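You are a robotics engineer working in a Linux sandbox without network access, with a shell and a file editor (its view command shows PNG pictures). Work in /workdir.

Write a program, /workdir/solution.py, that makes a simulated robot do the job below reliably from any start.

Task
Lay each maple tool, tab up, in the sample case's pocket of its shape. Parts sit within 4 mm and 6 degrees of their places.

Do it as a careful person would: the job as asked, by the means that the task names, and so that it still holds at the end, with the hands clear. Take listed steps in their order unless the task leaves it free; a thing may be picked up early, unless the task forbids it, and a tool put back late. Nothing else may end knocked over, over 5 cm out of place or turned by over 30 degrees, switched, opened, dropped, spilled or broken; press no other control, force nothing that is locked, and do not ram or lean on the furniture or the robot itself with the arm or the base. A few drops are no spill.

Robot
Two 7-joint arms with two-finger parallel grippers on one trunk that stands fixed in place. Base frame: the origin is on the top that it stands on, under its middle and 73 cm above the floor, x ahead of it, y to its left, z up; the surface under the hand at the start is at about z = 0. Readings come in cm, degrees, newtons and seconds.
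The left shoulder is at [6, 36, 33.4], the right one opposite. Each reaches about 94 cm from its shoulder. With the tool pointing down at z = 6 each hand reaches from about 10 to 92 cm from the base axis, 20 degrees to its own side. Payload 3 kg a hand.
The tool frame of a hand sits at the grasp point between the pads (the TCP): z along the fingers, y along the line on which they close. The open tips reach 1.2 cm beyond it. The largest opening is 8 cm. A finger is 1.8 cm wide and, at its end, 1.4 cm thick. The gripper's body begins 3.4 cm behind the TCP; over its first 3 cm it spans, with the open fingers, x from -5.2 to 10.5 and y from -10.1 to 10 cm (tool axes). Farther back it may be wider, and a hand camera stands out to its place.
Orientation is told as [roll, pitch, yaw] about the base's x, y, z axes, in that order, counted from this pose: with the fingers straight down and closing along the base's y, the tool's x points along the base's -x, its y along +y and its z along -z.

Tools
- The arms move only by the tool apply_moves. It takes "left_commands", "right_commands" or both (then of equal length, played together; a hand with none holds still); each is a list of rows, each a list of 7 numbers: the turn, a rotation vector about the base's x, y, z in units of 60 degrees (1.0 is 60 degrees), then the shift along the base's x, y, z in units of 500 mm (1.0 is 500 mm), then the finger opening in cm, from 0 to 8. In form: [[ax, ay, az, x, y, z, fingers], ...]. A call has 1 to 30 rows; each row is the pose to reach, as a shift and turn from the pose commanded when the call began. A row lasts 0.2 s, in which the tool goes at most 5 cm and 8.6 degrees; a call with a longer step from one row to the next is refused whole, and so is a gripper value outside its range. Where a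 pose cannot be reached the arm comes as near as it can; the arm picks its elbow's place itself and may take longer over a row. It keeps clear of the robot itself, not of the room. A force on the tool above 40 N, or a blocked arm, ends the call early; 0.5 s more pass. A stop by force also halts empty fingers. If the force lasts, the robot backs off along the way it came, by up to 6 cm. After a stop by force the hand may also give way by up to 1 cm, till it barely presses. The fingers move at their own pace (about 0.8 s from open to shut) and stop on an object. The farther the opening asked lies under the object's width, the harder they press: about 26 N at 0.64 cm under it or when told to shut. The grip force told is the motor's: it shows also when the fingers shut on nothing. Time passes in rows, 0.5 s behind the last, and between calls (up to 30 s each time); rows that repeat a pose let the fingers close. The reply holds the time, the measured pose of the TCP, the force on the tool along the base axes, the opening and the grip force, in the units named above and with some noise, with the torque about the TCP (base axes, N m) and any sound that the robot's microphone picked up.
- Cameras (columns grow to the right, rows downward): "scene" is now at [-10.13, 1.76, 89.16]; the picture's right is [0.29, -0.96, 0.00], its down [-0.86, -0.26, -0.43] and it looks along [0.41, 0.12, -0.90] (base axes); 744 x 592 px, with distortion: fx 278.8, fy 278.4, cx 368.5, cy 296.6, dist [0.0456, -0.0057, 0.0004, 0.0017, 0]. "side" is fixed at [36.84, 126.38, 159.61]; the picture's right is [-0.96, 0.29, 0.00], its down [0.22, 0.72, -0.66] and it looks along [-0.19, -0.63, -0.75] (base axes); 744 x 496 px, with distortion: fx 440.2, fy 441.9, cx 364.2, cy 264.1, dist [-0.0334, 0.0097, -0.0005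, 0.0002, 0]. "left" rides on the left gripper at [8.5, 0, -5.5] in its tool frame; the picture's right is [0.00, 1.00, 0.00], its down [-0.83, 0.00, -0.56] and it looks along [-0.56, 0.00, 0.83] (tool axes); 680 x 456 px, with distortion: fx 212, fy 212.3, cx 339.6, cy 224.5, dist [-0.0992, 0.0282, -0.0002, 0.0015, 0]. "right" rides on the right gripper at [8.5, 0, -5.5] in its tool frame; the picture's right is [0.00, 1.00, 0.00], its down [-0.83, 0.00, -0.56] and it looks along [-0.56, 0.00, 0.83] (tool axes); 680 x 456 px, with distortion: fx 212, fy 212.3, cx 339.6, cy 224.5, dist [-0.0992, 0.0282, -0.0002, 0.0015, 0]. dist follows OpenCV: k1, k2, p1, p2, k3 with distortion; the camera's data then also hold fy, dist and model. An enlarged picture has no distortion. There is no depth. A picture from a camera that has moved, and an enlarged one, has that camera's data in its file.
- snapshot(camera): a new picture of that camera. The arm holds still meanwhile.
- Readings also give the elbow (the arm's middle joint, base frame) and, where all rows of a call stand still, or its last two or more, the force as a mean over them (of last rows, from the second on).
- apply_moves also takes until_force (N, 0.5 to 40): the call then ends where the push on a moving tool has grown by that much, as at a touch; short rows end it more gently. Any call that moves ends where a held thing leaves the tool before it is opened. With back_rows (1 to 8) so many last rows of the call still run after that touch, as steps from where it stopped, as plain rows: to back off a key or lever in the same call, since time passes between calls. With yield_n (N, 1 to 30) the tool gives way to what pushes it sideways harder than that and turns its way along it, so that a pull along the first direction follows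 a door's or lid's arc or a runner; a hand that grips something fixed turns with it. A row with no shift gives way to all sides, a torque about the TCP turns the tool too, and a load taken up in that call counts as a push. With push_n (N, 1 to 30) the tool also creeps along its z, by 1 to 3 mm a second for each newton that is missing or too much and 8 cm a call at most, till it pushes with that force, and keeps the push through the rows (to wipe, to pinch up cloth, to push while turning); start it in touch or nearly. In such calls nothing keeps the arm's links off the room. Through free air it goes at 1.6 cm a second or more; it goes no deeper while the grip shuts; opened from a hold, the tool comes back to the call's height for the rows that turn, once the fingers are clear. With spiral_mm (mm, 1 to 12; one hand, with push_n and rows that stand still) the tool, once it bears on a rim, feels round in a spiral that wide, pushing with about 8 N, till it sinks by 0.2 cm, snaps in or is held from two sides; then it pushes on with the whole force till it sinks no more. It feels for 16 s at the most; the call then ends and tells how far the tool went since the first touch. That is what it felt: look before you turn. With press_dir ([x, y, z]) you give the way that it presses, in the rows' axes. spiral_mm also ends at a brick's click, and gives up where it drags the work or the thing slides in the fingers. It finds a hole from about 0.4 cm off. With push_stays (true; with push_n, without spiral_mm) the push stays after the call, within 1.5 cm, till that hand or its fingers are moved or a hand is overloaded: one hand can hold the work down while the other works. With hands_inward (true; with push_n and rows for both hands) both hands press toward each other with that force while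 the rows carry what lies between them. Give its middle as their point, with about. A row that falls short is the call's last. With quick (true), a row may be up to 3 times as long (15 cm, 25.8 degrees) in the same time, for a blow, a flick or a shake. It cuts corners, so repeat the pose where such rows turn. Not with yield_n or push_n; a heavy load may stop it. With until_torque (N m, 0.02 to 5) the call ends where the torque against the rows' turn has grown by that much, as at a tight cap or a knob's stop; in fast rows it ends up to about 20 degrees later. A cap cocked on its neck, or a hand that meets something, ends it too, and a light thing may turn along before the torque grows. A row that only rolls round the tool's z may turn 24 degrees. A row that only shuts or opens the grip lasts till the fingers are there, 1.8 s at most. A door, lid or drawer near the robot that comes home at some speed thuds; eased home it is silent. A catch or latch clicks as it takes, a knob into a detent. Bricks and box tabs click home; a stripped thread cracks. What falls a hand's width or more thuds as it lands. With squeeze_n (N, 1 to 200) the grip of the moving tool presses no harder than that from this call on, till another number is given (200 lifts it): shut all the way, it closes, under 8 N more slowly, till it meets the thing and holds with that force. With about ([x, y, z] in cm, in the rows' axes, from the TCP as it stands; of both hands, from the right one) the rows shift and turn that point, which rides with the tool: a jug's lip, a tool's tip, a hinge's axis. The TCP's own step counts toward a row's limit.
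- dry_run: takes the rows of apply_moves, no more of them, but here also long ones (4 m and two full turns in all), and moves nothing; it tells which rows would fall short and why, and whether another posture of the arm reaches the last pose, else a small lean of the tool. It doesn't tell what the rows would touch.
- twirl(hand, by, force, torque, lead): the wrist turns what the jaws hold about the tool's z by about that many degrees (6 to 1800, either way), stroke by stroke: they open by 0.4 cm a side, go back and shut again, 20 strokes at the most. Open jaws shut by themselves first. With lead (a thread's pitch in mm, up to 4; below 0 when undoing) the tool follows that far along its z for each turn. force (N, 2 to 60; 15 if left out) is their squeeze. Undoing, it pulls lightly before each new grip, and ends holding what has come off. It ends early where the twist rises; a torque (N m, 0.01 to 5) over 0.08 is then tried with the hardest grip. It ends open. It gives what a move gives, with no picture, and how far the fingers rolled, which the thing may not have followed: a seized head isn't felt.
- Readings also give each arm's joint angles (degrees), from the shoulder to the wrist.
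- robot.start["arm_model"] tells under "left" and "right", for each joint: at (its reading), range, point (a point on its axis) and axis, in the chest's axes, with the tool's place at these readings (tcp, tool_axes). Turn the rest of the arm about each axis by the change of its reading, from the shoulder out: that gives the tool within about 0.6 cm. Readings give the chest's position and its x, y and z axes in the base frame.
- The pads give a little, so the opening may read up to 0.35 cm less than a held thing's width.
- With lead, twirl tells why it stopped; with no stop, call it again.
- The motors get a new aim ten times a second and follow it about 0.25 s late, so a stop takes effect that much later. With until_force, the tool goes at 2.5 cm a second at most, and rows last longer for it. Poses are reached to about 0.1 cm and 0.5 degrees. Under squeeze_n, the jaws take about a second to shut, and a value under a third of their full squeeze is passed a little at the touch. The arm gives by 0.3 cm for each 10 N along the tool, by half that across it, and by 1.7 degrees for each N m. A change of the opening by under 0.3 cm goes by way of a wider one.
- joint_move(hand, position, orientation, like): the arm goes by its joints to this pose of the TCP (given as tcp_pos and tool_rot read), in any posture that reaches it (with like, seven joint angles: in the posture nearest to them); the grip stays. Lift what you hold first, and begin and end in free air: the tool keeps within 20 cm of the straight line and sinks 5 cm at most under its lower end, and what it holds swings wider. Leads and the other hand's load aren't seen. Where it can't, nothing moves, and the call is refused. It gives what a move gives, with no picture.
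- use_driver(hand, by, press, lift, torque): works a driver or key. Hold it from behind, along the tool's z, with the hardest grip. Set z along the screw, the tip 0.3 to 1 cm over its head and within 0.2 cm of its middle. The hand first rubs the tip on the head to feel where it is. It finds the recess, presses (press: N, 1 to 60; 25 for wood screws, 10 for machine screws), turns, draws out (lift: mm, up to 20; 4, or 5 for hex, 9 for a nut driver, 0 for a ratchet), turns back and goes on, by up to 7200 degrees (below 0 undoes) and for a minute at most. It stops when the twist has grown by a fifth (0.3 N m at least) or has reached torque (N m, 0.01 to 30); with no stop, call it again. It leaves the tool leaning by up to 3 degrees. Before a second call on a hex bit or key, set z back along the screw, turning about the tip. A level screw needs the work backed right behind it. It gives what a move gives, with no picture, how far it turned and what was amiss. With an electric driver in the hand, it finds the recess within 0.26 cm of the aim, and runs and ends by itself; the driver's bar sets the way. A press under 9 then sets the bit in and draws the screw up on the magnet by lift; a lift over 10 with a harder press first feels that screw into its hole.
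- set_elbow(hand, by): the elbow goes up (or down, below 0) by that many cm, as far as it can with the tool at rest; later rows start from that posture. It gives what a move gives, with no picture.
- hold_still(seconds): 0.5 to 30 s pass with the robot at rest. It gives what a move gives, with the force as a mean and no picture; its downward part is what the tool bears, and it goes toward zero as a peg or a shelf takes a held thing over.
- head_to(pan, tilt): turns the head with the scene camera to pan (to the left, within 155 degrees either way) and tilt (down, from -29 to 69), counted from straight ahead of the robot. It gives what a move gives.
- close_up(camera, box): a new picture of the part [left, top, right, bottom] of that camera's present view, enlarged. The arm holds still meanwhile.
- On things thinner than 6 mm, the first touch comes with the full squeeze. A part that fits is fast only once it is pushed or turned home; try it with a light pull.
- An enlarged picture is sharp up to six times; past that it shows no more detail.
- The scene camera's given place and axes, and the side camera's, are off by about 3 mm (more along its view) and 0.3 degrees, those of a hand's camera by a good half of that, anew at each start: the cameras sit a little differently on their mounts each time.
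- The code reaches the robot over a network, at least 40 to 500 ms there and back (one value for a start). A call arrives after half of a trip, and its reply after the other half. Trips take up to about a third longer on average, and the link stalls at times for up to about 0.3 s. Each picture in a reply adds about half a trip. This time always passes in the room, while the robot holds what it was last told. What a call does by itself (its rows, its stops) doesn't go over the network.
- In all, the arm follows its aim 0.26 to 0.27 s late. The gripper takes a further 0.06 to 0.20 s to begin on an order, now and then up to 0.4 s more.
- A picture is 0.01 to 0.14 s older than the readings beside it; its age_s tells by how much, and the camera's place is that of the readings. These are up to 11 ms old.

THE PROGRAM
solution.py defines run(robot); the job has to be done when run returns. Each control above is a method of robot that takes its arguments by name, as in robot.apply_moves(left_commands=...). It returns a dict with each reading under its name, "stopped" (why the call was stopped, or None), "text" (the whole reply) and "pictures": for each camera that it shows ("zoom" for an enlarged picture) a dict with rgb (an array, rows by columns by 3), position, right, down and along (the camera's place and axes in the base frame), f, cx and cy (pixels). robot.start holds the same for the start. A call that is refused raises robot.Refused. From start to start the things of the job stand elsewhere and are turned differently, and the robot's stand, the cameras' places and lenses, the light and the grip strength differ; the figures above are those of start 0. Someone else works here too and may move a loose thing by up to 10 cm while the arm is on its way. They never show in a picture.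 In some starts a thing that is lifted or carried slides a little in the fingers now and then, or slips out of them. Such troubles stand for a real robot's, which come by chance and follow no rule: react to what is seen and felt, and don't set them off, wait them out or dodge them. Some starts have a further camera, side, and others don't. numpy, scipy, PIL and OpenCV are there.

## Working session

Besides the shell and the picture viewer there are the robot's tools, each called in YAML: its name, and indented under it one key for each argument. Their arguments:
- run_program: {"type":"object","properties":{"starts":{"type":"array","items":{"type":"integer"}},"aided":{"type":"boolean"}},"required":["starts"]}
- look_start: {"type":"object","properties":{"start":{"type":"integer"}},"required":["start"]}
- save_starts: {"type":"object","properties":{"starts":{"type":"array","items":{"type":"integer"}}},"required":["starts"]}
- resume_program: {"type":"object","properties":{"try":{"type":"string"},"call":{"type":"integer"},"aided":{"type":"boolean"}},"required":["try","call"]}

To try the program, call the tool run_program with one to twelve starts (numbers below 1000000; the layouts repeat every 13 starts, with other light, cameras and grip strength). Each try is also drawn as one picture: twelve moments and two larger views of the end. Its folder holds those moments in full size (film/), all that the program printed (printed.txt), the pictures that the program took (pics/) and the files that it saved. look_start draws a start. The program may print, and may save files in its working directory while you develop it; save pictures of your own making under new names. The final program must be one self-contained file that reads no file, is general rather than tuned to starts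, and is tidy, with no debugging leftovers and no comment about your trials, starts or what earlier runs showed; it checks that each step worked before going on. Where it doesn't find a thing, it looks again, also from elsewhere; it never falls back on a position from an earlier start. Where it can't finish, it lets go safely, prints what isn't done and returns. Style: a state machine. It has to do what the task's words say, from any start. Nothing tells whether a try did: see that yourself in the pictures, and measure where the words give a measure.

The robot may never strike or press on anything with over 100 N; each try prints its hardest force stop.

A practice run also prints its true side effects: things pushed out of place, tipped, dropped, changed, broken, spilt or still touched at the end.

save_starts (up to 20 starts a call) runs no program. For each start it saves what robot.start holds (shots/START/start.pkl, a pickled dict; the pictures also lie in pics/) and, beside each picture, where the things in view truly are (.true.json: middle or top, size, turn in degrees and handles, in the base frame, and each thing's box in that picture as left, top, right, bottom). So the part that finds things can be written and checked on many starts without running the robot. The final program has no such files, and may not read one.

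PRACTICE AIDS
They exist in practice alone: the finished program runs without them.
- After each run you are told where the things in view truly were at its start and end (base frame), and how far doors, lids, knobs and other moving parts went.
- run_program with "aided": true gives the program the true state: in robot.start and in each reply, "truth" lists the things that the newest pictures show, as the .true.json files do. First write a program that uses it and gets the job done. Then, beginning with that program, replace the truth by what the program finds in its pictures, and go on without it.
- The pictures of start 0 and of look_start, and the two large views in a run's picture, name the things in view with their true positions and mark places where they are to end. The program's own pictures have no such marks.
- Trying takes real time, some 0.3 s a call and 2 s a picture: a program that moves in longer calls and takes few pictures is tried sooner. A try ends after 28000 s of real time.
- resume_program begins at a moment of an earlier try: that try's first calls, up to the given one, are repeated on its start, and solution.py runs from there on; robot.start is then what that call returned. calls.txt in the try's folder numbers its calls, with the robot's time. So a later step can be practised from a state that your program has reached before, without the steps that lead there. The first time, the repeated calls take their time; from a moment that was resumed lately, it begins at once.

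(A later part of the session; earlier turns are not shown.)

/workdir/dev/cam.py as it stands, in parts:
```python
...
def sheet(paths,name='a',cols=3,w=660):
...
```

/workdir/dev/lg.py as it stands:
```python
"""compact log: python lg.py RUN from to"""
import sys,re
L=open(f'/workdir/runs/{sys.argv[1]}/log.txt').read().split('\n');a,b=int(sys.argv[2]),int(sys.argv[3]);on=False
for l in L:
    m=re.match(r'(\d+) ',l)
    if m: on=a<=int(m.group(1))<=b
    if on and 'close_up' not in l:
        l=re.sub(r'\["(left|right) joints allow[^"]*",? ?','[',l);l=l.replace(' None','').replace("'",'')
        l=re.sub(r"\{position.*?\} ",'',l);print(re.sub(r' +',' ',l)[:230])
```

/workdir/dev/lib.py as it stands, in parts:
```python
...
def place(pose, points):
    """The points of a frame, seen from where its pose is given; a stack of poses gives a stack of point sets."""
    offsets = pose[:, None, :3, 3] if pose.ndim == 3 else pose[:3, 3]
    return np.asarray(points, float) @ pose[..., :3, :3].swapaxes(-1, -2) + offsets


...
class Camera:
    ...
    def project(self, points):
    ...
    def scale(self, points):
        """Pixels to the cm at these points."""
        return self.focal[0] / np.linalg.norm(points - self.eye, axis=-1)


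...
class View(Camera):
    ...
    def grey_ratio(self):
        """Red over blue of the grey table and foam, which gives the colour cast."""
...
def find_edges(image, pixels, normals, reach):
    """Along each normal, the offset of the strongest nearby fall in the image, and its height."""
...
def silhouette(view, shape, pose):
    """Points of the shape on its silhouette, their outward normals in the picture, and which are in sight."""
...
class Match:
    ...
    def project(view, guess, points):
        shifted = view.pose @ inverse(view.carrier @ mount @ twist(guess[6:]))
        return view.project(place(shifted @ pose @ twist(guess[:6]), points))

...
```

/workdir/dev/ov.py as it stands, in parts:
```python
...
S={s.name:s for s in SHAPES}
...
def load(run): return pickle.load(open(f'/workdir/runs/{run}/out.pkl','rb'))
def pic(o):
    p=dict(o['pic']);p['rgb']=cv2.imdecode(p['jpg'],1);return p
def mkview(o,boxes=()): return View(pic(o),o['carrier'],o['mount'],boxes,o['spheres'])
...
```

```bash
cd /workdir; python dev/lg.py 022_start14 556 604 | cut -c1-200; echo ......; python dev/lg.py 022_start14 681 712 | cut -c1-200
```

```text
 # fit pliers view 156 ag 0.92 seen 0.46 moved [ 0.05 0.03 0. 0. -0. 0.04] err [-0.04 -0.06 0.02 -0. 0. 0.11] tilt 0
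 # STATE choose pliers
 # PLAN dusting brush right w 0.8 gcost 13.4 slant 33 to [ 38.21 -38.97 0. ] [ 108. -93. -104. 120. -63. 67. -104.] JOINTS cpu 64.2
 # STATE approach dusting brush
557 2123.4 apply_moves right {rows: 2, last: [0.0, 0.0, 0.0, 0.0, 0.0, 0.0, 3.04]} -> [14.23, -82.77, 39.98] [-0.1, 0.1, -80.0] [-77.9, -14.9, -1.9, 124.9, -0.6, 70.2, 0.4] 3.02 [0.5, -0.2, 0.8] []
558 2125.5 joint_move left -> [41.45, -20.41, 38.28] [-27.9, 31.7, 83.3] [6.9, 7.2, 50.2, 120.5, -30.5, 15.4, -187.1] 1.72 [0.5, 0.4, -0.1] 
559 2128.8 joint_move left -> [63.21, 49.66, 37.33] [16.2, 16.0, -89.5] [-33.1, -3.8, 21.6, 122.7, -15.7, 42.8, -93.1] 1.72 [-0.2, 0.0, 0.2] 
560 2132.1 joint_move left -> [14.23, 82.75, 40.01] [0.0, 0.0, 80.0] [-81.2, -15.0, 1.1, 125.0, 0.3, 70.0, -0.3] 1.72 [-0.4, 0.8, -0.1] 
561 2135.0 joint_move right -> [29.12, -73.7, 57.29] [-10.1, -17.8, -18.9] [-29.2, -34.5, -21.4, 120.0, -12.5, 72.2, -27.0] 3.02 [-0.1, 0.3, -0.7] 
562 2137.0 joint_move right -> [36.85, -67.19, 63.28] [-23.0, -26.9, 41.6] [9.6, -47.6, -38.2, 115.2, -14.0, 71.8, -62.1] 3.02 [-0.1, -0.1, 0.8] 
563 2140.7 joint_move right -> [48.13, -62.47, 56.11] [-26.1, -21.3, 77.4] [41.1, -50.8, -54.2, 114.0, -22.0, 70.7, -81.5] 3.02 [0.1, -0.1, -0.6] 
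564 2143.1 joint_move right -> [59.29, -48.7, 46.88] [-33.6, -21.0, 120.6] [77.4, -68.3, -67.6, 112.9, -34.8, 71.3, -98.8] 3.02 [0.3, -0.2, 0.4] 
565 2145.3 joint_move right -> [62.41, -20.11, 29.8] [-37.8, -21.4, 165.9] [115.1, -87.4, -81.1, 111.7, -49.3, 72.4, -114.6] 3.02 [-0.1, 0.1, -0.1] 
566 2146.7 joint_move right -> [59.18, -22.87, 15.65] [-21.5, -31.4, 156.0] [113.8, -85.8, -95.0, 113.5, -51.2, 74.1, -110.2] 3.02 [0.3, -0.7, 0.2] 
567 2147.8 joint_move right -> [59.57, -22.93, 14.34] [-19.8, -29.8, 153.1] [114.2, -83.8, -97.1, 114.1, -52.3, 70.9, -108.8] 3.02 [0.1, 0.5, 0.4] 
568 2149.1 joint_move right -> [59.92, -22.44, 16.86] [-21.6, -31.1, 154.5] [114.7, -82.7, -95.2, 113.1, -48.5, 71.9, -109.8] 3.02 [-0.8, 0.1, 0.4] 
569 2150.3 joint_move right -> [59.06, -22.66, 13.89] [-30.5, -30.1, 157.8] [110.1, -86.8, -98.7, 118.2, -51.0, 63.4, -114.2] 3.02 [-0.2, -0.3, -0.5] 
570 2152.1 joint_move right -> [58.86, -22.95, 13.6] [-29.1, -31.1, 157.1] [110.4, -85.4, -99.3, 117.9, -49.6, 63.8, -114.4] 3.02 [-0.7, -0.2, -0.5] 
571 2153.1 joint_move right -> [58.12, -22.73, 12.32] [-30.2, -30.3, 157.1] [109.2, -86.1, -100.9, 120.0, -51.4, 61.0, -114.4] 3.02 [-0.6, -0.4, -0.7] 
572 2154.2 joint_move right -> [58.1, -23.25, 10.49] [-23.4, -30.2, 153.2] [110.9, -86.5, -101.4, 118.2, -55.3, 64.7, -110.0] 3.02 [0.9, -0.5, 0.5] 
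573 2155.3 joint_move right -> [57.1, -23.64, 9.07] [-21.7, -30.0, 149.6] [109.6, -84.9, -103.7, 120.9, -56.4, 61.3, -107.4] 3.02 [-0.8, -0.2, -0.5] 
574 2156.4 joint_move right -> [56.19, -24.09, 6.51] [-19.9, -31.7, 147.9] [109.6, -85.5, -106.5, 120.8, -56.9, 60.8, -107.1] 3.02 [-0.4, -0.2, -0.6] 
 # SETBACK approach the right arm found no way to [ 56. -24. 6.]
 # STATE recover dusting brush
 # STATE let_go dusting brush
575 snapshot right {} -> 
 # missing [] puzzles []
 # STATE survey 
577 2161.4 joint_move right -> [57.22, -23.92, 8.55] [-20.5, -28.0, 150.7] [111.3, -80.0, -105.7, 121.0, -54.1, 58.8, -110.1] 3.02 [0.5, -0.1, -0.3] 
578 2162.4 joint_move right -> [57.78, -23.28, 10.54] [-25.3, -31.6, 154.3] [111.0, -82.8, -103.4, 119.0, -49.7, 61.3, -113.6] 3.02 [0.9, -0.3, 0.2] 
579 2163.4 joint_move right -> [57.89, -23.24, 11.91] [-24.8, -31.3, 153.5] [110.5, -82.7, -101.7, 119.3, -49.9, 62.4, -111.9] 3.02 [0.5, -0.2, 0.1] 
580 2164.6 joint_move right -> [58.3, -23.17, 13.04] [-24.1, -32.6, 154.5] [111.4, -84.9, -99.3, 116.9, -50.0, 67.2, -111.4] 3.02 [-0.1, 0.3, 0.8] 
581 2165.8 joint_move right -> [59.05, -22.96, 14.1] [-24.9, -32.0, 154.1] [111.8, -84.6, -98.4, 116.3, -49.6, 66.7, -110.9] 3.02 [1.0, 0.5, 0.0] 
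582 2166.8 joint_move right -> [60.06, -22.63, 16.21] [-25.3, -31.3, 155.6] [113.3, -83.7, -96.2, 114.2, -48.1, 68.8, -111.8] 3.02 [0.8, 0.1, 0.4] 
583 2168.2 joint_move right -> [61.42, -19.63, 22.2] [-23.7, -28.6, 162.2] [120.3, -79.6, -90.9, 107.6, -44.6, 76.3, -114.3] 3.02 [-0.4, -0.5, 0.0] 
584 2169.9 joint_move right -> [62.0, -27.13, 42.92] [-19.1, -12.6, 140.4] [103.0, -52.1, -75.2, 108.3, -32.8, 74.5, -104.3] 3.02 [0.6, -0.2, 0.2] 
585 2171.6 joint_move right -> [57.97, -22.14, 50.47] [-12.6, 1.1, 125.1] [84.0, -25.7, -57.2, 109.0, -21.7, 73.3, -94.0] 3.02 [-0.2, 0.1, -0.9] 
586 2173.7 joint_move right -> [56.61, -43.59, 51.11] [-12.2, -3.4, 75.2] [43.2, -23.9, -42.7, 113.1, -16.9, 72.5, -70.2] 3.02 [0.3, 0.2, -0.2] 
587 2175.8 joint_move right -> [48.09, -62.11, 49.28] [-8.1, -6.0, 24.3] [2.4, -21.1, -28.8, 116.9, -11.2, 71.9, -46.9] 3.02 [-0.3, 0.1, -1.2] 
588 2177.9 joint_move right -> [33.47, -76.0, 45.32] [-3.2, -4.8, -27.6] [-37.7, -18.1, -15.3, 120.9, -5.9, 70.9, -23.1] 3.02 [-0.5, -0.4, 0.2] 
589 2180.0 joint_move right -> [14.23, -82.77, 39.95] [0.3, 0.1, -80.2] [-77.5, -15.0, -2.4, 125.0, -0.3, 70.0, 0.5] 3.02 [0.4, -1.0, 0.0] 
590 snapshot scene {} -> 
 # rim 1736 [32.52 -9.99 0. ] -89.93 mount [-0. 0. 0. -0. -0. 0.] 0.79
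 # rim 362 [ 54.61 -53.05 -0. ] -92.42 mount [ 0. -0. -0. 0. 0. -0.] 0.96
593 snapshot scene {} -> 
 # missing [] puzzles []
 # STATE choose 
 # PLAN dusting brush right w 0.8 gcost 13.3 slant 34 to [ 38.95 -52.85 0. ] [ -70. 89. 75. 119. -60. 66. -102.] JOINTS cpu 61.8
 # STATE approach dusting brush
594 2213.8 apply_moves right {rows: 2, last: [0.0, 0.0, 0.0, 0.0, 0.0, 0.0, 3.29]} -> [14.25, -82.76, 39.98] [0.3, 0.1, -80.0] [-77.4, -15.0, -2.4, 125.0, -0.4, 70.1, 0.4] 3.35 [0.5, -0.4, -0.2] []
595 2220.8 joint_move right -> [32.9, -72.29, 21.14] [6.2, 24.5, -23.8] [-72.1, 7.6, 21.2, 125.9, -8.3, 72.0, -21.1] 3.35 [0.0, -0.5, -0.2] 
596 2222.7 joint_move right -> [43.94, -49.84, 11.44] [35.2, 15.5, 39.9] [-74.2, 30.6, 52.6, 127.2, -17.2, 73.7, -41.5] 3.35 [-0.7, -0.1, -0.6] 
597 2225.1 joint_move right -> [44.96, -40.5, 13.37] [41.3, -13.4, 57.1] [-90.0, 50.3, 73.5, 131.7, -22.1, 73.1, -54.9] 3.35 [-0.2, 0.5, -0.3] 
598 2226.9 joint_move right -> [47.57, -38.93, 25.79] [17.1, -41.4, 78.6] [-106.8, 72.7, 95.6, 136.0, -29.3, 73.3, -66.6] 3.35 [-0.2, 0.5, -0.2] 
599 2228.8 joint_move right -> [66.82, -41.73, 63.86] [-65.4, -47.8, 125.8] [-86.2, 73.2, 117.1, 103.4, -26.5, 46.7, -77.6] 3.35 [-0.6, -0.7, 0.9] 
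600 2230.6 joint_move right -> [61.59, -59.1, 96.16] [-140.4, -35.0, 162.2] [-66.0, 73.1, 138.4, 71.5, -22.8, 19.3, -89.3] 3.35 [-0.9, -0.1, 0.1] 
601 2233.0 joint_move right -> [54.28, -4.75, 66.44] [-72.6, -9.4, 160.4] [-61.7, 63.7, 120.5, 115.9, -38.0, 30.6, -94.8] 3.35 [0.5, -1.3, 0.1] 
602 2235.0 joint_move right -> [65.1, -19.07, 34.78] [-48.5, -23.1, 156.0] [-67.0, 85.2, 98.9, 114.8, -46.7, 55.3, -106.5] 3.35 [-0.3, -0.4, 0.7] 
603 2236.3 joint_move right -> [62.5, -20.41, 24.02] [-40.3, -27.5, 156.6] [-69.1, 86.1, 89.8, 117.5, -47.4, 58.2, -110.3] 3.35 [-0.6, 0.4, 0.0] 
604 2237.5 joint_move right -> [59.33, -22.12, 13.71] [-31.7, -29.9, 155.9] [-69.6, 84.0, 79.4, 119.4, -48.9, 58.1, -114.2] 3.35 [0.3, -0.2, 0.6] 
 # SETBACK approach the right arm found no way to [ 56. -24. 6.]
 # STATE recover dusting brush
 # STATE let_go dusting brush
......
681 snapshot scene {} -> 
 # missing [] puzzles []
 # STATE choose 
 # PLAN dusting brush right w 2.1 gcost 15.7 slant 8 to [ 40.42 -48.07 0. ] [ 109. -81. -103. 125. -80. 74. -127.] JOINTS cpu 74.3
 # STATE approach dusting brush
682 2499.3 apply_moves right {rows: 2, last: [0.0, 0.0, 0.0, 0.0, 0.0, 0.0, 6.65]} -> [14.28, -82.75, 39.94] [0.1, -0.1, -79.8] [-77.2, -15.1, -2.6, 125.2, -0.6, 69.8, 0.4] 6.61 [0.1, -0.7, -0.3] []
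683 2502.7 joint_move right -> [28.41, -74.47, 53.26] [-10.2, -8.7, -11.9] [-28.7, -31.2, -22.8, 120.7, -14.8, 75.5, -35.0] 6.61 [0.4, -0.3, -0.4] 
684 2505.0 joint_move right -> [37.54, -67.83, 56.92] [-17.7, -7.7, 53.2] [17.9, -45.9, -42.3, 115.9, -27.4, 80.9, -72.0] 6.61 [-0.3, -0.3, -0.7] 
685 2507.3 joint_move right -> [52.66, -57.61, 46.98] [-18.1, -6.4, 117.8] [66.1, -61.1, -63.0, 111.5, -40.9, 85.9, -107.6] 6.61 [-0.3, 0.0, -0.8] 
686 2510.4 joint_move right -> [61.48, -28.5, 25.77] [-17.1, -11.7, -172.1] [115.2, -78.1, -82.9, 106.6, -55.9, 92.4, -142.1] 6.61 [0.1, -0.6, 0.4] 
687 2511.6 joint_move right -> [58.81, -29.74, 16.78] [-10.7, -13.3, -167.3] [113.5, -78.5, -91.0, 113.7, -63.5, 89.5, -145.7] 6.61 [0.1, 0.6, 0.9] 
688 2512.7 joint_move right -> [58.68, -29.55, 15.32] [-11.0, -11.3, -166.6] [112.6, -77.8, -93.0, 115.7, -64.7, 85.4, -146.6] 6.61 [0.1, -0.5, -0.6] 
689 2514.6 joint_move right -> [57.98, -29.55, 13.22] [-11.6, -8.6, -170.3] [109.8, -77.9, -95.4, 120.0, -67.5, 79.0, -143.1] 6.61 [-0.3, 0.0, -1.3] 
690 2515.7 joint_move right -> [57.13, -29.04, 11.0] [-13.6, -6.9, -172.6] [107.5, -83.2, -96.5, 122.9, -72.8, 77.0, -139.7] 6.61 [-0.8, 0.1, 0.2] 
691 2516.7 joint_move right -> [56.86, -29.19, 9.4] [-10.8, -6.4, -174.2] [107.9, -82.2, -98.5, 123.8, -75.7, 75.7, -137.0] 6.61 [-0.4, -0.1, -0.1] 
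692 2517.9 joint_move right -> [56.66, -29.55, 6.98] [-7.5, -7.9, 179.6] [109.9, -79.1, -102.4, 123.4, -76.2, 72.9, -130.6] 6.61 [0.1, -1.0, 0.3] 
693 2519.0 joint_move right -> [55.98, -29.78, 5.94] [-6.5, -7.8, 176.7] [109.4, -78.8, -103.7, 124.6, -77.7, 71.8, -127.2] 6.61 [-0.3, 0.6, 0.6] 
 # fit dusting brush view 185 ag 0.43 seen 0.82 moved [-0.05 0.01 -0. 0. 0. -0.86] err [-0.17 -0.01 -0. -0. 0. 1.18] tilt 0
695 snapshot right {} -> 
 # missing [dusting brush] puzzles [array([ 52.7, -26.4, 0. ])]
 # STATE choose dusting brush
 # STATE examine 
697 2522.7 joint_move right -> [56.55, -29.67, 7.58] [-6.5, -7.8, 178.7] [109.8, -78.0, -101.8, 123.9, -75.8, 73.3, -129.4] 6.61 [-1.0, -0.4, 0.3] 
698 2523.7 joint_move right -> [57.26, -29.21, 8.64] [-10.9, -8.3, -178.8] [109.2, -81.0, -100.0, 122.3, -73.8, 74.3, -133.6] 6.61 [0.4, 0.1, 0.3] 
699 2524.8 joint_move right -> [57.6, -29.19, 10.04] [-11.9, -8.2, -176.8] [109.0, -80.8, -98.5, 121.7, -71.9, 75.4, -136.0] 6.61 [0.2, 0.2, 0.0] 
700 2525.9 joint_move right -> [58.68, -28.88, 12.05] [-13.4, -11.1, -177.2] [111.0, -81.9, -95.9, 117.6, -68.0, 79.6, -136.6] 6.61 [0.8, -0.1, 0.8] 
701 2526.9 joint_move right -> [59.34, -28.73, 14.49] [-13.6, -11.8, -173.9] [112.6, -82.4, -92.7, 114.9, -66.2, 84.4, -139.4] 6.61 [0.0, -0.1, -0.3] 
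702 2528.0 joint_move right -> [59.48, -28.69, 15.46] [-12.8, -12.0, -172.8] [113.3, -79.7, -92.7, 114.3, -64.1, 84.5, -140.8] 6.61 [-0.5, -0.2, -0.6] 
703 2529.2 joint_move right -> [62.73, -27.59, 22.45] [-10.7, -2.3, -174.5] [114.2, -78.7, -85.2, 113.1, -68.2, 84.5, -138.0] 6.61 [0.3, -0.1, -0.5] 
704 2531.0 joint_move right -> [55.98, -38.85, 33.7] [-28.9, -8.8, -177.8] [89.4, -65.4, -78.4, 116.5, -33.2, 83.6, -153.8] 6.61 [0.3, -0.4, -0.6] 
705 2533.2 joint_move right -> [46.66, -42.61, 14.82] [-49.6, -10.4, 169.1] [78.5, -34.4, -106.5, 143.5, 17.0, 49.3, -202.4] 6.61 [0.2, 0.6, -0.6] 
707 2535.9 joint_move right -> [44.94, -59.29, 26.41] [-30.3, -27.2, 113.3] [39.1, -30.5, -80.0, 138.9, 11.4, 54.4, -150.6] 6.61 [0.1, -0.3, -0.9] 
708 2538.1 joint_move right -> [36.31, -71.41, 35.04] [-5.5, -26.6, 46.6] [-0.8, -24.8, -53.2, 134.3, 8.6, 59.6, -101.3] 6.61 [0.2, 1.3, 0.1] 
709 2540.2 joint_move right -> [25.55, -78.62, 39.4] [5.8, -11.6, -17.7] [-39.4, -20.0, -27.5, 129.6, 3.8, 64.8, -50.1] 6.61 [-0.1, -0.5, -0.3] 
710 2542.4 joint_move right -> [14.26, -82.79, 39.98] [0.2, 0.1, -80.2] [-77.2, -14.9, -2.6, 124.9, -0.5, 70.1, 0.7] 6.61 [0.1, 0.3, -1.1] 
711 2544.7 joint_move left -> [44.65, 73.62, 46.87] [19.1, 4.5, -12.2] [-45.1, -12.0, 4.9, 116.0, -15.6, 64.1, -47.8] 1.72 [0.5, -0.3, -0.1] 
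712 2546.9 joint_move left -> [65.02, 42.71, 55.05] [19.1, 33.7, -100.7] [-13.9, -9.4, 12.8, 107.6, -29.7, 57.1, -96.4] 1.72 [-0.1, -0.3, -0.4] 
```

```bash
cd /workdir; ls shots/1 shots/1/pics runs/022_start14 runs/022_start14/film; cat dev/ov.py; cat dev/feas.py; cat dev/hard.py
```

```text
runs/022_start14:
calls.txt
film
film.png
log.txt
out.pkl
pics
printed.txt
solution.py

runs/022_start14/film:
00_1067s.png
01_1087s.png
02_1235s.png
03_1375s.png
04_1529s.png
05_1746s.png
06_2034s.png
07_2145s.png
08_2254s.png
09_2370s.png
10_2599s.png
11_2687s.png

shots/1:
pics
start.pkl

shots/1/pics:
000_left.json
000_left.png
000_left.true.json
000_right.json
000_right.png
000_right.true.json
000_scene.json
000_scene.png
000_scene.true.json
000_side.json
000_side.png
000_side.true.json
"""overlay: python ov.py RUN idx..."""
import sys,pickle
from lib import *
from cam import sheet
S={s.name:s for s in SHAPES}
np.set_printoptions(precision=2,suppress=True,linewidth=170)
def load(run): return pickle.load(open(f'/workdir/runs/{run}/out.pkl','rb'))
def pic(o):
    p=dict(o['pic']);p['rgb']=cv2.imdecode(p['jpg'],1);return p
def mkview(o,boxes=()): return View(pic(o),o['carrier'],o['mount'],boxes,o['spheres'])
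def tpose(t): return shift(*t['centre'][:2],t['foot_top_z'][0] if t.get('tilt',0)<2 else t['centre'][2]-1.75)@turn(z=t['yaw'])
def draw(im,v,sh,pose,col=(0,255,0),alle=False):
    pts,n,seen=silhouette(v,sh,pose)
    if alle:
        for p in v.project(place(pose,sh.edge_points)): cv2.circle(im,tuple(np.round(p*8).astype(int)),5,(0,120,255),-1,cv2.LINE_AA,3)
    for p,s in zip(v.project(place(pose,pts)),seen): cv2.circle(im,tuple(np.round(p*8).astype(int)),9,col if s else (255,0,0),-1,cv2.LINE_AA,3)
    return im
def bright(im): return np.clip(255*(im/255.)**0.7,0,255).astype(np.uint8)
if __name__=='__main__':
    O=load(sys.argv[1]);ims=[]
    for i in map(int,sys.argv[2:]):
        o=O[i];v=mkview(o);im=bright(pic(o)['rgb']).copy()
        for name,p0,p1,a,s in o['fits'][-1:]: draw(im,v,S[name],p1,alle=True)
        cv2.putText(im,f"{i} {o['tag']}",(5,20),0,.7,(255,255,0),2);ims.append(im)
    sheet(ims)
from cam import *
from lib import *
import time,sys
np.set_printoptions(precision=1,suppress=True,linewidth=150)
S={s.name:s for s in SHAPES}
def tpose(t): return shift(*t['centre'][:2])@turn(z=t['yaw'])
LEAF={0:(63.8,-22.6,-91),3:(65.9,-24.6,-90),4:(64,-45,-90),5:(61.8,-48.2,-91),8:(64,-45,-90),9:(65,-42.1,-90),11:(64,-45,-90)}
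def world(s):
    T=truth(s);sc=Scene();sc.case=tpose(T['sample case'])
    l=T.get('leaflet');x,y,a=(*l['centre'][:2],l['yaw']) if l else LEAF[s]
    sc.leaflet=shift(x,y)@turn(z=a)@shift(0,-9.65)
    sc.tools={sh:tpose(T['maple '+sh.name]) for sh in SHAPES}
    return sc
if __name__=='__main__':
  rng=np.random.default_rng(0)
  for s in map(int,sys.argv[1:]):
    sc=world(s)
    for sh in SHAPES:
      for k in range(4):
        t0=time.time();p=sc.tools[sh];P=Planner(sc,sh,[],rng);tr=P.plan();tm=round(time.time()-t0,1)
        if tr is None: print(s,sh.name,p[:2,3],round(heading(p)),'NONE',tm,flush=True);break
        c=P.cost(tr)
        if c>7 or not tr.to_pocket or k or tr.path is None: print(s,sh.name,p[:2,3],round(heading(p)),tr.hand,round(tr.grasp.cost,1),round(c,1),tr.posture.round(),'' if tr.to_pocket else 'stage','JOINTS' if tr.path is None else '',tr.target[:2,3],tm,flush=True)
        sc.tools[sh]=tr.target
        if tr.to_pocket: break
      sc.tools[sh]=sc.seats(sh)[0]
from feas import *
HARD=[(1,'dusting brush'),(1,'pocket level'),(9,'pocket level'),(9,'angle key'),(7,'clamp'),(1,'clamp'),(4,'stubby driver'),(7,'tape measure'),(8,'pocket level'),(12,'angle key')]
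def one(s,n,h,seed):
    sc=world(s);sh=S[n]
    for o in SHAPES[:SHAPES.index(sh)]: sc.tools[o]=sc.seats(o)[0]
    rng=np.random.default_rng(seed);t0=time.time()
    sp=Space(h,sc.boxes(without=sh));T=TightSpot(sp,sh,sc.tools[sh],rng);T.ROOM_NEEDED=-9;j=T.judge;last=[]
    def judge(st): r=j(st);last[:]=[r[0][0],st[0].copy()];return r
    T.judge=judge;r=T.breed();t1=time.time()
    if r:
        g=r[0];rt=last[0]>-.3 and sp.route(PARKED,r[1],hand_spheres(g.opening),rng)
        print(s,n,h,'room',round(last[0],2),'cost',round(g.cost,1),'w',round(g.width,1),'at',g.pose[:2,3],last[1][1:8].round(1),r[1].round(),round(t1-t0,1),'route',rt and len(rt),round(time.time()-t1,1),flush=True)
    else: print(s,n,h,None,round(t1-t0,1),flush=True)
if __name__=='__main__':
  if sys.argv[1]=='b':
    for seed in range(int(sys.argv[2]),12,2): one(1,'dusting brush','right',seed)
  else:
    for s,n in HARD[1+int(sys.argv[1])::2]:
      for h in HANDS: one(s,n,h,0)
```

View /workdir/runs/022_start14/film.png

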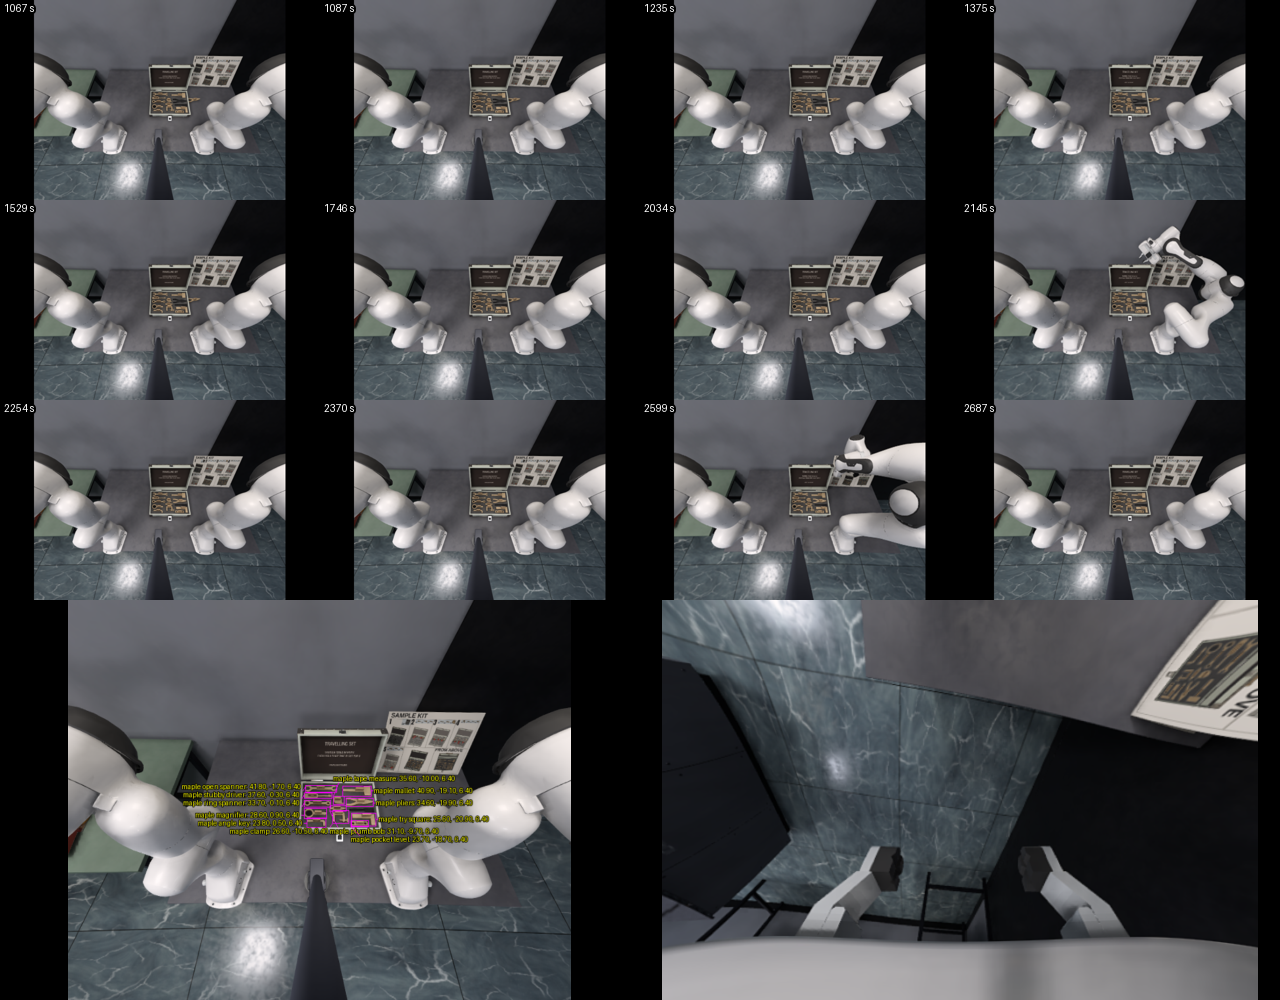

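```bash
cd /workdir/dev; export OMP_NUM_THREADS=1 OPENBLAS_NUM_THREADS=1; python ov.py 022_start14 185 186; cat ../src/30_vision.py
```

```text
# ---------------------------------------------------------------- vision

class Camera:
    """A picture's geometry. `pose` has the axes right, down and along."""

    def __init__(self, picture, pose=None):
        if pose is None:
            pose = shift(*picture["position"])
            axes = np.transpose([picture["right"], picture["down"], picture["along"]])
            pose[:3, :3] = Rotation.from_matrix(axes).as_matrix()
        self.pose = pose
        self.size = np.array(picture["rgb"].shape[1::-1])
        self.focal = np.array([picture["f"], picture.get("fy", picture["f"])], float)
        self.centre = np.array([picture["cx"], picture["cy"]], float)
        self.distortion = np.array(picture.get("dist", np.zeros(5)), float)

    @property
    def eye(self):
        return self.pose[:3, 3]

    def project(self, points):
        local = (points - self.eye) @ self.pose[:3, :3]
        x, y = np.moveaxis(local[..., :2] / np.maximum(local[..., 2:], 0.01), -1, 0)
        k1, k2, p1, p2, k3 = self.distortion
        square = np.minimum(x * x + y * y, 5.0)
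        gain = 1 + square * (k1 + square * (k2 + square * k3))
        bent = [x * gain + 2 * p1 * x * y + p2 * (square + 2 * x * x),
                y * gain + p1 * (square + 2 * y * y) + 2 * p2 * x * y]
        return np.clip(np.stack(bent, -1) * self.focal + self.centre, -3e4, 3e4)

    def on_level(self, pixels, height):
        """Where the rays through these pixels meet a level plane."""
        flat = ((np.asarray(pixels, float) - self.centre) / self.focal).reshape(-1, 1, 2)
        flat = cv2.undistortPoints(flat, np.eye(3), self.distortion)[:, 0]
        rays = np.c_[flat, np.ones(len(flat))] @ self.pose[:3, :3].T
        return self.eye + rays * (height - self.eye[2]) / np.minimum(rays[:, 2:], -1e-3)

    def frames(self, points, border=3):
        pixels = self.project(points)
        return ((pixels >= border) & (pixels < self.size - border)).all(-1)

    def scale(self, points):
        """Pixels to the cm at these points."""
        return self.focal[0] / np.linalg.norm(points - self.eye, axis=-1)


def hidden(eye, points, boxes, spheres=np.zeros((0, 4))):
    """Which points the boxes and spheres hide from the eye."""
    lengths, rays = np.linalg.norm(points - eye, axis=1), unit(points - eye)
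    result = np.zeros(len(points), bool)
    for offset, radius in zip(spheres[:, :3] - eye, spheres[:, 3]):
        ahead = rays @ offset
        along = np.clip(ahead, 0, lengths)
        result |= offset @ offset - along * (2 * ahead - along) < radius ** 2
    for box in boxes:
        result |= box.hides(eye, points)
    return result


class View(Camera):
    """A picture, with what stood in the way when it was taken. The camera sat at `mount` on its `carrier`."""

    def __init__(self, picture, carrier, mount, boxes=(), spheres=np.zeros((0, 4))):
        super().__init__(picture, carrier @ mount)
        self.carrier, self.mount, self.boxes, self.spheres = carrier, mount, boxes, spheres
        self.rgb = cv2.GaussianBlur(np.asarray(picture["rgb"], np.float32), (0, 0), 0.7)
        self.light = np.log(self.rgb.mean(2) + 10)
        red, blue = self.rgb[..., 0], self.rgb[..., 2] * self.grey_ratio()
        self.wood = np.clip(((red - blue) / (red + blue + 100) - 0.02) / 0.065, 0, 1)

    def grey_ratio(self):
        """Red over blue of the grey table and foam, which gives the colour cast."""
        pixels = np.mgrid[4:self.size[0]:12, 4:self.size[1]:12].reshape(2, -1).T
        colours = self.rgb[pixels[:, 1], pixels[:, 0]] + 1
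        ratios = colours[:, 0] / colours[:, 2]
        ground = self.on_level(pixels, 0)
        grey = (colours.min(1) > 30) & (colours.max(1) < 235) & (ratios < 1.3)
        table = grey & (np.abs(ground[:, :2] - [32, 0]) < [42, 65]).all(1)
        chosen = table if table.sum() > 50 else grey
        return float(np.median(ratios[chosen])) if chosen.any() else 1.0

    def among(self, boxes):
        """The same picture, with these boxes standing in it."""
        view = copy.copy(self)
        view.boxes = boxes
        return view

    def sees(self, points):
        return self.frames(points) & ~hidden(self.eye, points, self.boxes, self.spheres)

    def shows_other_wood(self, pixels):
        """At which pixels a known thing shows its brown."""
        brown = map_coordinates(self.wood, pixels.T[::-1], order=1, mode="nearest") > 0.5
        if brown.any():
            brown &= hidden(self.eye, self.on_level(pixels, 0), [box for box in self.boxes if box.brown])
        return brown

    def sample(self, image, points):
        pixels = self.project(points)
        return map_coordinates(image, [pixels[..., 1], pixels[..., 0]], order=1, mode="nearest")


def find_edges(image, pixels, normals, reach):
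    """Along each normal, the offset of the strongest nearby fall in the image, and its height."""
    count = int(np.clip(2 * reach, 5, 24))
    spacing = max(reach / count, 0.5)
    steps = np.arange(-count - 3, count + 4) * spacing
    lines = pixels[:, None] + normals[:, None] * steps[:, None]
    profile = map_coordinates(image, [lines[..., 1], lines[..., 0]], order=1, mode="nearest")
    fall = (profile[:, :-4] + profile[:, 1:-3] - profile[:, 3:-1] - profile[:, 4:]) / 2
    steps = steps[2:-2]
    best = (fall * (1 - 0.4 * (steps / steps[-1]) ** 2))[:, 1:-1].argmax(1) + 1
    before, at, after = (fall[np.arange(len(best)), best + k] for k in (-1, 0, 1))
    return steps[best] + spacing * np.clip((before - after) / (2 * (before - 2 * at + after) - 1e-6), -1, 1), at


def robust_step(jacobian, offsets, spread, prior, drift):
    """Least-squares step that discounts outliers; `prior` is each unknown's spread, `drift` its value so far."""
    step = np.zeros(len(prior))
    for _ in range(5):
        weights = 1 / (spread ** 2 + (offsets - jacobian @ step) ** 2)
        normal = jacobian.T @ (jacobian * weights[:, None]) + np.diag(prior ** -2.0)
        step = np.linalg.solve(normal, jacobian.T @ (weights * offsets) - drift / prior ** 2)
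    return step


def twist(values):
    return shift(*values[:3]) @ turn(*values[3:])


def draw_shape(shape, to_pixels, size):
    """The shape's silhouette; `to_pixels` takes points of its frame to the pixels of a mask of this size."""
    mask = np.zeros(size[::-1], np.uint8)
    corners = np.round(to_pixels(shape.corners) * 16).astype(np.int32)
    for loops in shape.faces:
        cv2.fillPoly(mask, [corners[loop] for loop in loops], 1, cv2.LINE_8, 4)
    for wall in corners[shape.walls]:
        cv2.fillConvexPoly(mask, wall, 1, cv2.LINE_8, 4)
    return mask


def silhouette(view, shape, pose):
    """Points of the shape on its silhouette, their outward normals in the picture, and which are in sight."""
    points = place(pose, shape.edge_points)
    pixels = view.project(points)
    along = unit(view.project(points + 0.05 * shape.edge_directions @ pose[:3, :3].T) - pixels)
    normals = along[:, ::-1] * [1, -1]
    low = pixels.min(0)
    zoom = min(25 / view.scale(pose[:3, 3]), 500 / (np.ptp(pixels, axis=0).max() + 1))
    size = (np.ptp(pixels, axis=0) * zoom).astype(int) + 16
    mask = draw_shape(shape, lambda p: np.clip((view.project(place(pose, p)) - low) * zoom + 8, -999, 999), size)

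    def covered(offset):
        column, row = np.round((pixels - low) * zoom + 8 + normals * offset).astype(int).T
        return mask[row, column] > 0

    ahead, behind = covered(1.8) | covered(5), covered(-1.8) | covered(-5)
    rim = ahead != behind
    normals = np.where(ahead[:, None], -normals, normals)
    return shape.edge_points[rim], normals[rim], view.sees(points[rim] + 0.15 * UP)


@dataclass
class Match:
    """A shape fitted to pictures: `seen` is the share of its silhouette in sight, `agreement` the share of that
    which lies on an edge of wood."""
    shape: object
    pose: np.ndarray
    agreement: float
    seen: float
    length: float

    @property
    def score(self):
        return self.length * (2 * self.agreement - 1)

    def good(self, seen, agreement=0.75):
        return self.agreement > agreement and self.seen > seen


YAWS = np.array([turn(z=yaw) for yaw in np.arange(0, 360, 7.5)])
WOOD_BLEED = 0.35  # pixels by which blur widens wood
LYING = np.array([3, 3, 1e-3, 1e-3, 1e-3, 20])
SINKING = np.array([1e-3, 1e-3, 3, 1e-3, 1e-3, 1e-3])
FREE = np.array([3, 3, 3, 20, 20, 20])
WIDE_REACHES = (1.2, 0.9, 0.7, 0.45, 0.3, 0.2, 0.15)


def fit_shape(views, shape, pose, spread=LYING, reaches=(0.7, 0.4, 0.25, 0.15)):
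    """Move the pose until the shape's silhouette lies on the edges of wood in the views.

    `spread` tells how far the shape's tab may be off along and about the base's axes."""
    pivot = shift(*place(pose, shape.tab))
    start, values = inverse(pivot) @ pose, np.zeros(6)
    for reach in reaches:
        jacobians, offsets, count, hits, total = [], [], 0, 0, 0
        for view in views:
            points, normals, seen = silhouette(view, shape, pose)
            points, normals, total = points[seen], normals[seen], total + len(seen)
            scale = view.scale(pivot[:3, 3])
            pixels = view.project(place(pose, points))
            offset, strength = find_edges(view.wood, pixels, normals, reach * scale)
            offset, found = offset - WOOD_BLEED, strength > 0.3
            agreeing = found & (np.abs(offset) < 1 + 0.08 * scale)
            telling = agreeing | ~view.shows_other_wood(pixels + 0.15 * scale * normals)
            count, hits, found = count + telling.sum(), hits + agreeing.sum(), found & (telling | (reach > 0.5))
            moved = [view.project(place(pivot @ twist(values + 0.01 * e) @ start, points)) for e in np.eye(6)]
            jacobians.append(((moved - pixels) * normals).sum(-1).T[found] / 0.01 / scale)
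            offsets.append(offset[found] / scale)
        values += robust_step(np.vstack(jacobians), np.concatenate(offsets), reach / 3, spread / 4, values)
        pose = pivot @ twist(values) @ start
    return Match(shape, pose, hits / max(count, 1), count / max(total, 1), count * EDGE_SPACING / len(views))


POCKET_RIMS = np.vstack([shape.pocket_rim() for shape in SHAPES])
LEAFLET_RIM = leaflet_rim()
ROUGH, FIXED = np.array([2, 2, 0.05, 1e-3, 1e-3, 5]), np.full(6, 1e-3)
MOUNT_SPREAD = np.array([0.3, 0.3, 0.4, 0.3, 0.3, 0.3])
CASE_AGREEMENT = 0.55


def fit_rim(views, rim, pose, spread=ROUGH, mount_spread=FIXED, reaches=(0.7, 0.45, 0.3, 0.2)):
    """Move a thing, and the one camera of the views on its mount, until the light falls off across its rim.

    Each row of `rim` is a point and the rim's direction there, with the dark side to its left.
    Gives the thing's pose, the camera's mount and the share of the rim in sight that agrees."""
    values, mount = np.zeros(12), views[0].mount

    def project(view, guess, points):
        shifted = view.pose @ inverse(view.carrier @ mount @ twist(guess[6:]))
        return view.project(place(shifted @ pose @ twist(guess[:6]), points))

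    for reach in reaches:
        jacobians, offsets, count, hits = [], [], 0, 0
        for view in views:
            placed = place(pose @ twist(values[:6]), rim[:, :3])
            seen = view.sees(placed + 0.1 * UP)
            points, directions = rim[seen, :3], rim[seen, 3:]
            pixels = project(view, values, points)
            darkward = unit(project(view, values, points + 0.05 * directions) - pixels)[:, ::-1] * [1, -1]
            scale = np.median(view.scale(placed[seen])) if seen.any() else 1.0
            offset, strength = find_edges(view.light, pixels, darkward, reach * scale)
            found = strength > 0.08
            count += len(found)
            hits += np.sum(found & (np.abs(offset) < 0.7 + 0.06 * scale))
            moved = [project(view, values + 0.01 * e, points) for e in np.eye(12)]
            jacobians.append(((moved - pixels) * darkward).sum(-1).T[found] / 0.01 / scale)
            offsets.append(offset[found] / scale)
        prior = np.r_[spread, mount_spread] / 4
        values += robust_step(np.vstack(jacobians), np.concatenate(offsets), reach / 3, prior, values)
    return pose @ twist(values[:6]), mount @ twist(values[6:]), hits / max(count, 100)


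def level_grid(middle, half, step):
    """A level square of points whose columns run along x and whose rows run along y."""
    rows, columns = np.mgrid[-half:half + 1, -half:half + 1]
    return middle + np.dstack([columns, rows, 0 * rows]) * step


def spot_case(view, filled):
    """The pose at which the case's pattern matches the picture best; `filled` are the shapes that lie in it."""
    def detail(image):
        return cv2.GaussianBlur(image, (0, 0), 0.8) - cv2.GaussianBlur(image, (0, 0), 4)

    step, half = 0.4, 56
    grid = level_grid(np.array([35, 0, FOAM_TOP + 0.3]), 170, step)
    picture = detail(view.sample(view.light, grid))
    corners = np.array([(1, 1), (-1, 1), (-1, -1), (1, -1)])
    areas = [(corners * CASE_HALF, 1.5), (corners * (CASE_HALF - CASE_RIM), 0)] + [
        (shape.outline + shape.seats[0][:2, 3], 0.6 if shape in filled else -0.6) for shape in SHAPES]
    found = []
    for yaw in range(0, 360, 3):
        pattern = np.zeros((2 * half + 1,) * 2, np.float32)
        for outline, shade in areas:
            pixels = outline @ turn(z=yaw)[:2, :2].T / step + half
            cv2.fillPoly(pattern, [np.round(pixels * 16).astype(np.int32)], shade, cv2.LINE_8, 4)
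        _, score, _, (column, row) = cv2.minMaxLoc(cv2.matchTemplate(picture, detail(pattern), cv2.TM_CCOEFF_NORMED))
        found.append((score, yaw, *grid[row + half, column + half, :2]))
    _, yaw, x, y = max(found)
    return shift(x, y) @ turn(z=yaw)


def spot_leaflet(view, case):
    """The pose on the table at which the leaflet's board stands out best from its surroundings."""
    points, directions = np.hsplit(LEAFLET_RIM[::8], 2)
    outward = np.cross(LEAFLET_BOARD[:3, :3] @ [0, -1, 0], directions)
    spots = place(case, np.mgrid[-66:66:1.5, -10:36:1.5, 0:1].reshape(3, -1).T)
    found = []
    for yaw in heading(case) + np.arange(-40, 41, 5):
        inside, outside = (view.sample(view.light, spots[:, None] + place(turn(z=yaw), points + side * outward))
                           for side in (-0.7, 1.5))
        scores = np.clip(inside - outside, -0.6, 0.6).mean(1)
        found.append((scores.max(), yaw, *spots[scores.argmax(), :2]))
    _, yaw, x, y = max(found)
    return shift(x, y) @ turn(z=yaw)


def wood_patches(view, wood, ground):
    """The patches of a mask of wood, the largest first, as the points of the ground that they cover."""
    rows, columns = np.nonzero(wood)
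    if not len(rows):
        return []
    points = ground(view, np.c_[columns, rows])
    kept = np.isfinite(points[:, 2])
    kept[kept] = view.sees(points[kept] + 0.2 * UP)
    mask = np.zeros(wood.shape, np.uint8)
    mask[rows[kept], columns[kept]] = 1
    labels = cv2.connectedComponents(mask)[1][rows, columns]
    areas = np.bincount(labels[kept], view.scale(points[kept]) ** -2, 1)
    return [points[labels == label] for label in np.argsort(-areas) if areas[label] > 1.2]


def flat_poses(view, patch, shapes, count):
    """The shapes and flat poses whose silhouettes cover a patch of wood best."""
    step, half = 0.25, 44
    middle = np.r_[(patch[:, :2].min(0) + patch[:, :2].max(0)) / 2, np.median(patch[:, 2])]
    grid = level_grid(middle, half + 28, step)
    seen = view.sees(grid.reshape(-1, 3) + 0.2 * UP).reshape(grid.shape[:2])
    near = cKDTree(patch[:, :2]).query(grid[..., :2])[0] < 0.8
    evidence = np.float32(np.minimum(2 * view.sample(view.wood, grid) - 1, near) * seen)

    def to_pixels(points):
        rays = points + middle - view.eye
        flat = view.eye + rays * (middle[2] - view.eye[2]) / np.minimum(rays[:, 2:], -0.1)
        return np.clip((flat - middle)[:, :2] / step + half, -999, 999)

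    found = []
    for shape in shapes:
        poses, scores = [], []
        for pose in YAWS:
            mask = draw_shape(shape, lambda points: to_pixels(place(pose, points)), (2 * half + 1,) * 2)
            _, score, _, (column, row) = cv2.minMaxLoc(cv2.matchTemplate(evidence, np.float32(mask), cv2.TM_CCORR))
            poses.append(shift(*grid[row + half, column + half]) @ pose)
            scores.append(score)
        peaks = (scores >= np.roll(scores, 1)) & (scores > np.roll(scores, -1))
        found += [(scores[index], shape, poses[index]) for index in np.flatnonzero(peaks)]
    return [entry[1:] for entry in sorted(found, key=lambda entry: -entry[0])[:count]]


class Carving:
    """A block of space over a point, carved by views: how likely each of its cells is to lie in a stray tool."""

    STEP, HALF_WIDTH, HEIGHT = 0.4, 13.0, 13.0

    def __init__(self, point):
        self.corner = np.r_[point[:2] - self.HALF_WIDTH, 0]
        counts = (np.array([2 * self.HALF_WIDTH, 2 * self.HALF_WIDTH, self.HEIGHT]) / self.STEP).astype(int)
        self.cells = self.corner + self.STEP * np.indices(counts).reshape(3, -1).T
        self.votes = np.zeros(counts)

    def add(self, view, stray_wood):
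        """A cell in sight gains by stray wood, keeps by known wood and loses by anything else."""
        seen = view.sees(self.cells)
        votes = np.where(stray_wood, 1, 1.7 * view.wood - 1.5)
        self.votes.reshape(-1)[seen] += view.sample(votes, self.cells[seen])

    def poses(self, shape, count, rng):
        """Different poses, turned in any way, at which the shape gathers most votes."""
        votes = gaussian_filter(self.votes, 0.6)
        plan = np.argwhere(draw_shape(shape, lambda points: points[:, 1::-1] * 10 + 80, (160, 160))) / 10 - 8
        filling = np.vstack([np.c_[rng.choice(plan, 80), rng.uniform(0.1, BODY_HEIGHT - 0.1, 80)],
                             shape.tab + shape.tab_size * rng.uniform(-0.5, 0.5, (30, 3))])

        def gathered(poses):
            return map_coordinates(votes, ((place(poses, filling) - self.corner) / self.STEP).T, order=0).mean(0)

        seeds = rng.choice(self.cells[np.argsort(-votes, axis=None)[:300]], 12000)
        poses = np.tile(np.eye(4), (len(seeds), 1, 1))
        poses[:, :3, :3] = Rotation.from_quat(rng.normal(size=(len(seeds), 4))).as_matrix()
        poses = shift(*seeds.T) @ poses @ shift(*-rng.choice(filling, len(seeds)).T)
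        poses = poses[np.argsort(-gathered(poses))[:300]]
        for vigour in np.geomspace(1, 0.15, 30):
            changes = rng.normal(size=(6, len(poses) * 8)) * (rng.random((6, len(poses) * 8)) < 0.5) * vigour
            changes[:, ::8] = 0
            trials = np.repeat(poses, 8, 0) @ shift(*changes[:3] * [[2], [1], [1]]) @ turn(*changes[3:] * [[50], [15], [15]])
            scores = gathered(trials).reshape(-1, 8)
            poses = trials[8 * np.arange(len(poses)) + scores.argmax(1)]
        found = []
        for pose in poses[np.argsort(-scores.max(1))]:
            if len(found) < count and all(np.hypot(*np.divide(apart(pose, old), (1.5, 25))) > 1 for old in found):
                found.append(pose)
        return found
```

View /workdir/v/a.png

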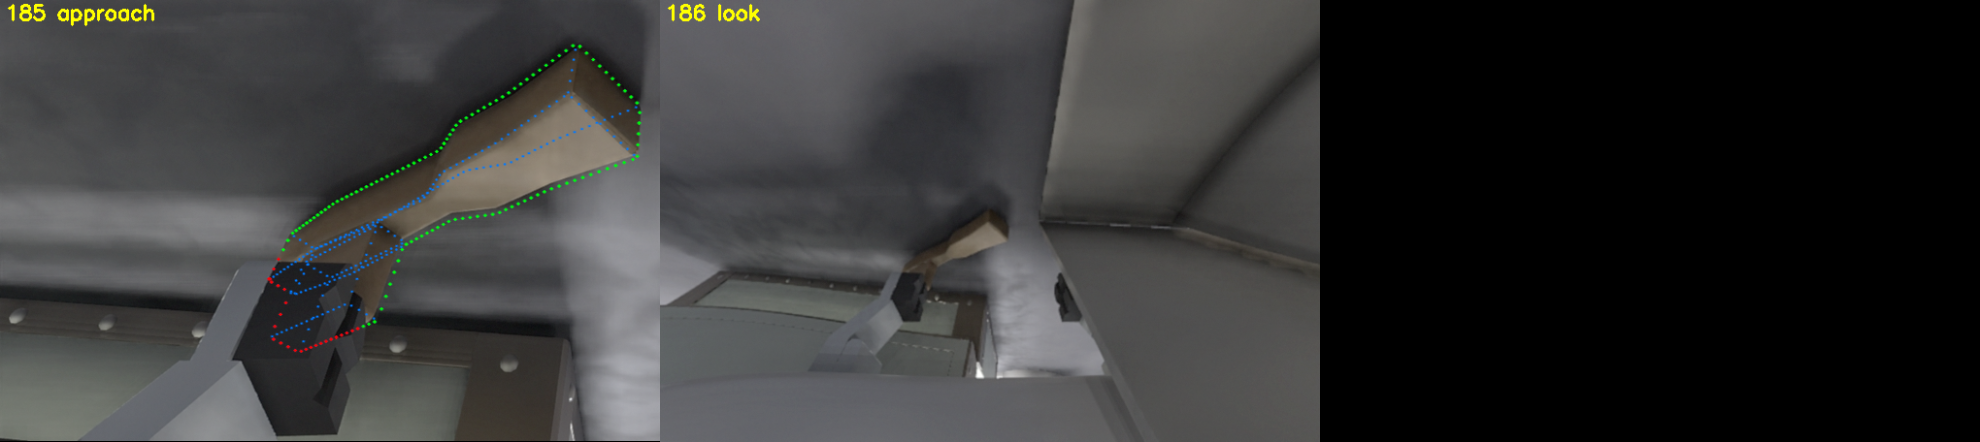

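```bash
cd /workdir/dev; export OMP_NUM_THREADS=1 OPENBLAS_NUM_THREADS=1; cat > t12.py <<'EOF'
from ov import *
O=load('022_start14');o=O[185];v=mkview(o);sh=S['dusting brush'];p=o['fits'][-1][2]
print(v.grey_ratio(),[round(mkview(O[i]).grey_ratio(),3) for i in (150,156,160,170,184,186)])
pts,n,seen=silhouette(v,sh,p);pts,n=pts[seen],n[seen];sc=v.scale(p[:3,3]);px=v.project(place(p,pts))
off,st=find_edges(v.wood,px,n,.15*sc);print(sc,np.round(off[::4],1),np.round(st[::4],2))
im=pic(o)['rgb'];sheet([im,np.dstack([np.uint8(v.wood*255)]*3)])
EOF
python t12.py
```

```text
0.9588915109634399 [0.94, 1.082, 1.053, 1.054, 0.985, 0.973]
41.33461314564054 [-4.2 -4.2 -4.8 -4.3 -3.4 -2.7 -2.1 -2.8 -2.  -1.6 -0.2 -0.6  0.1 -0.1  0.2 -0.6  0.3 -6.2 -5.8 -6.7 -5.8 -5.1 -4.2 -4.6 -4.2 -3.4  0.4 -6.2 -4.2 -4.6] [0.41 0.38 0.42 0.38 0.37 0.39 0.38 0.28 0.33 0.24 0.35 0.31 0.39 0.41 0.41 0.35 0.41 0.52 0.59 0.55 0.64 0.57 0.68 0.62 0.59 0.55 0.51 0.   0.65 0.61]
```

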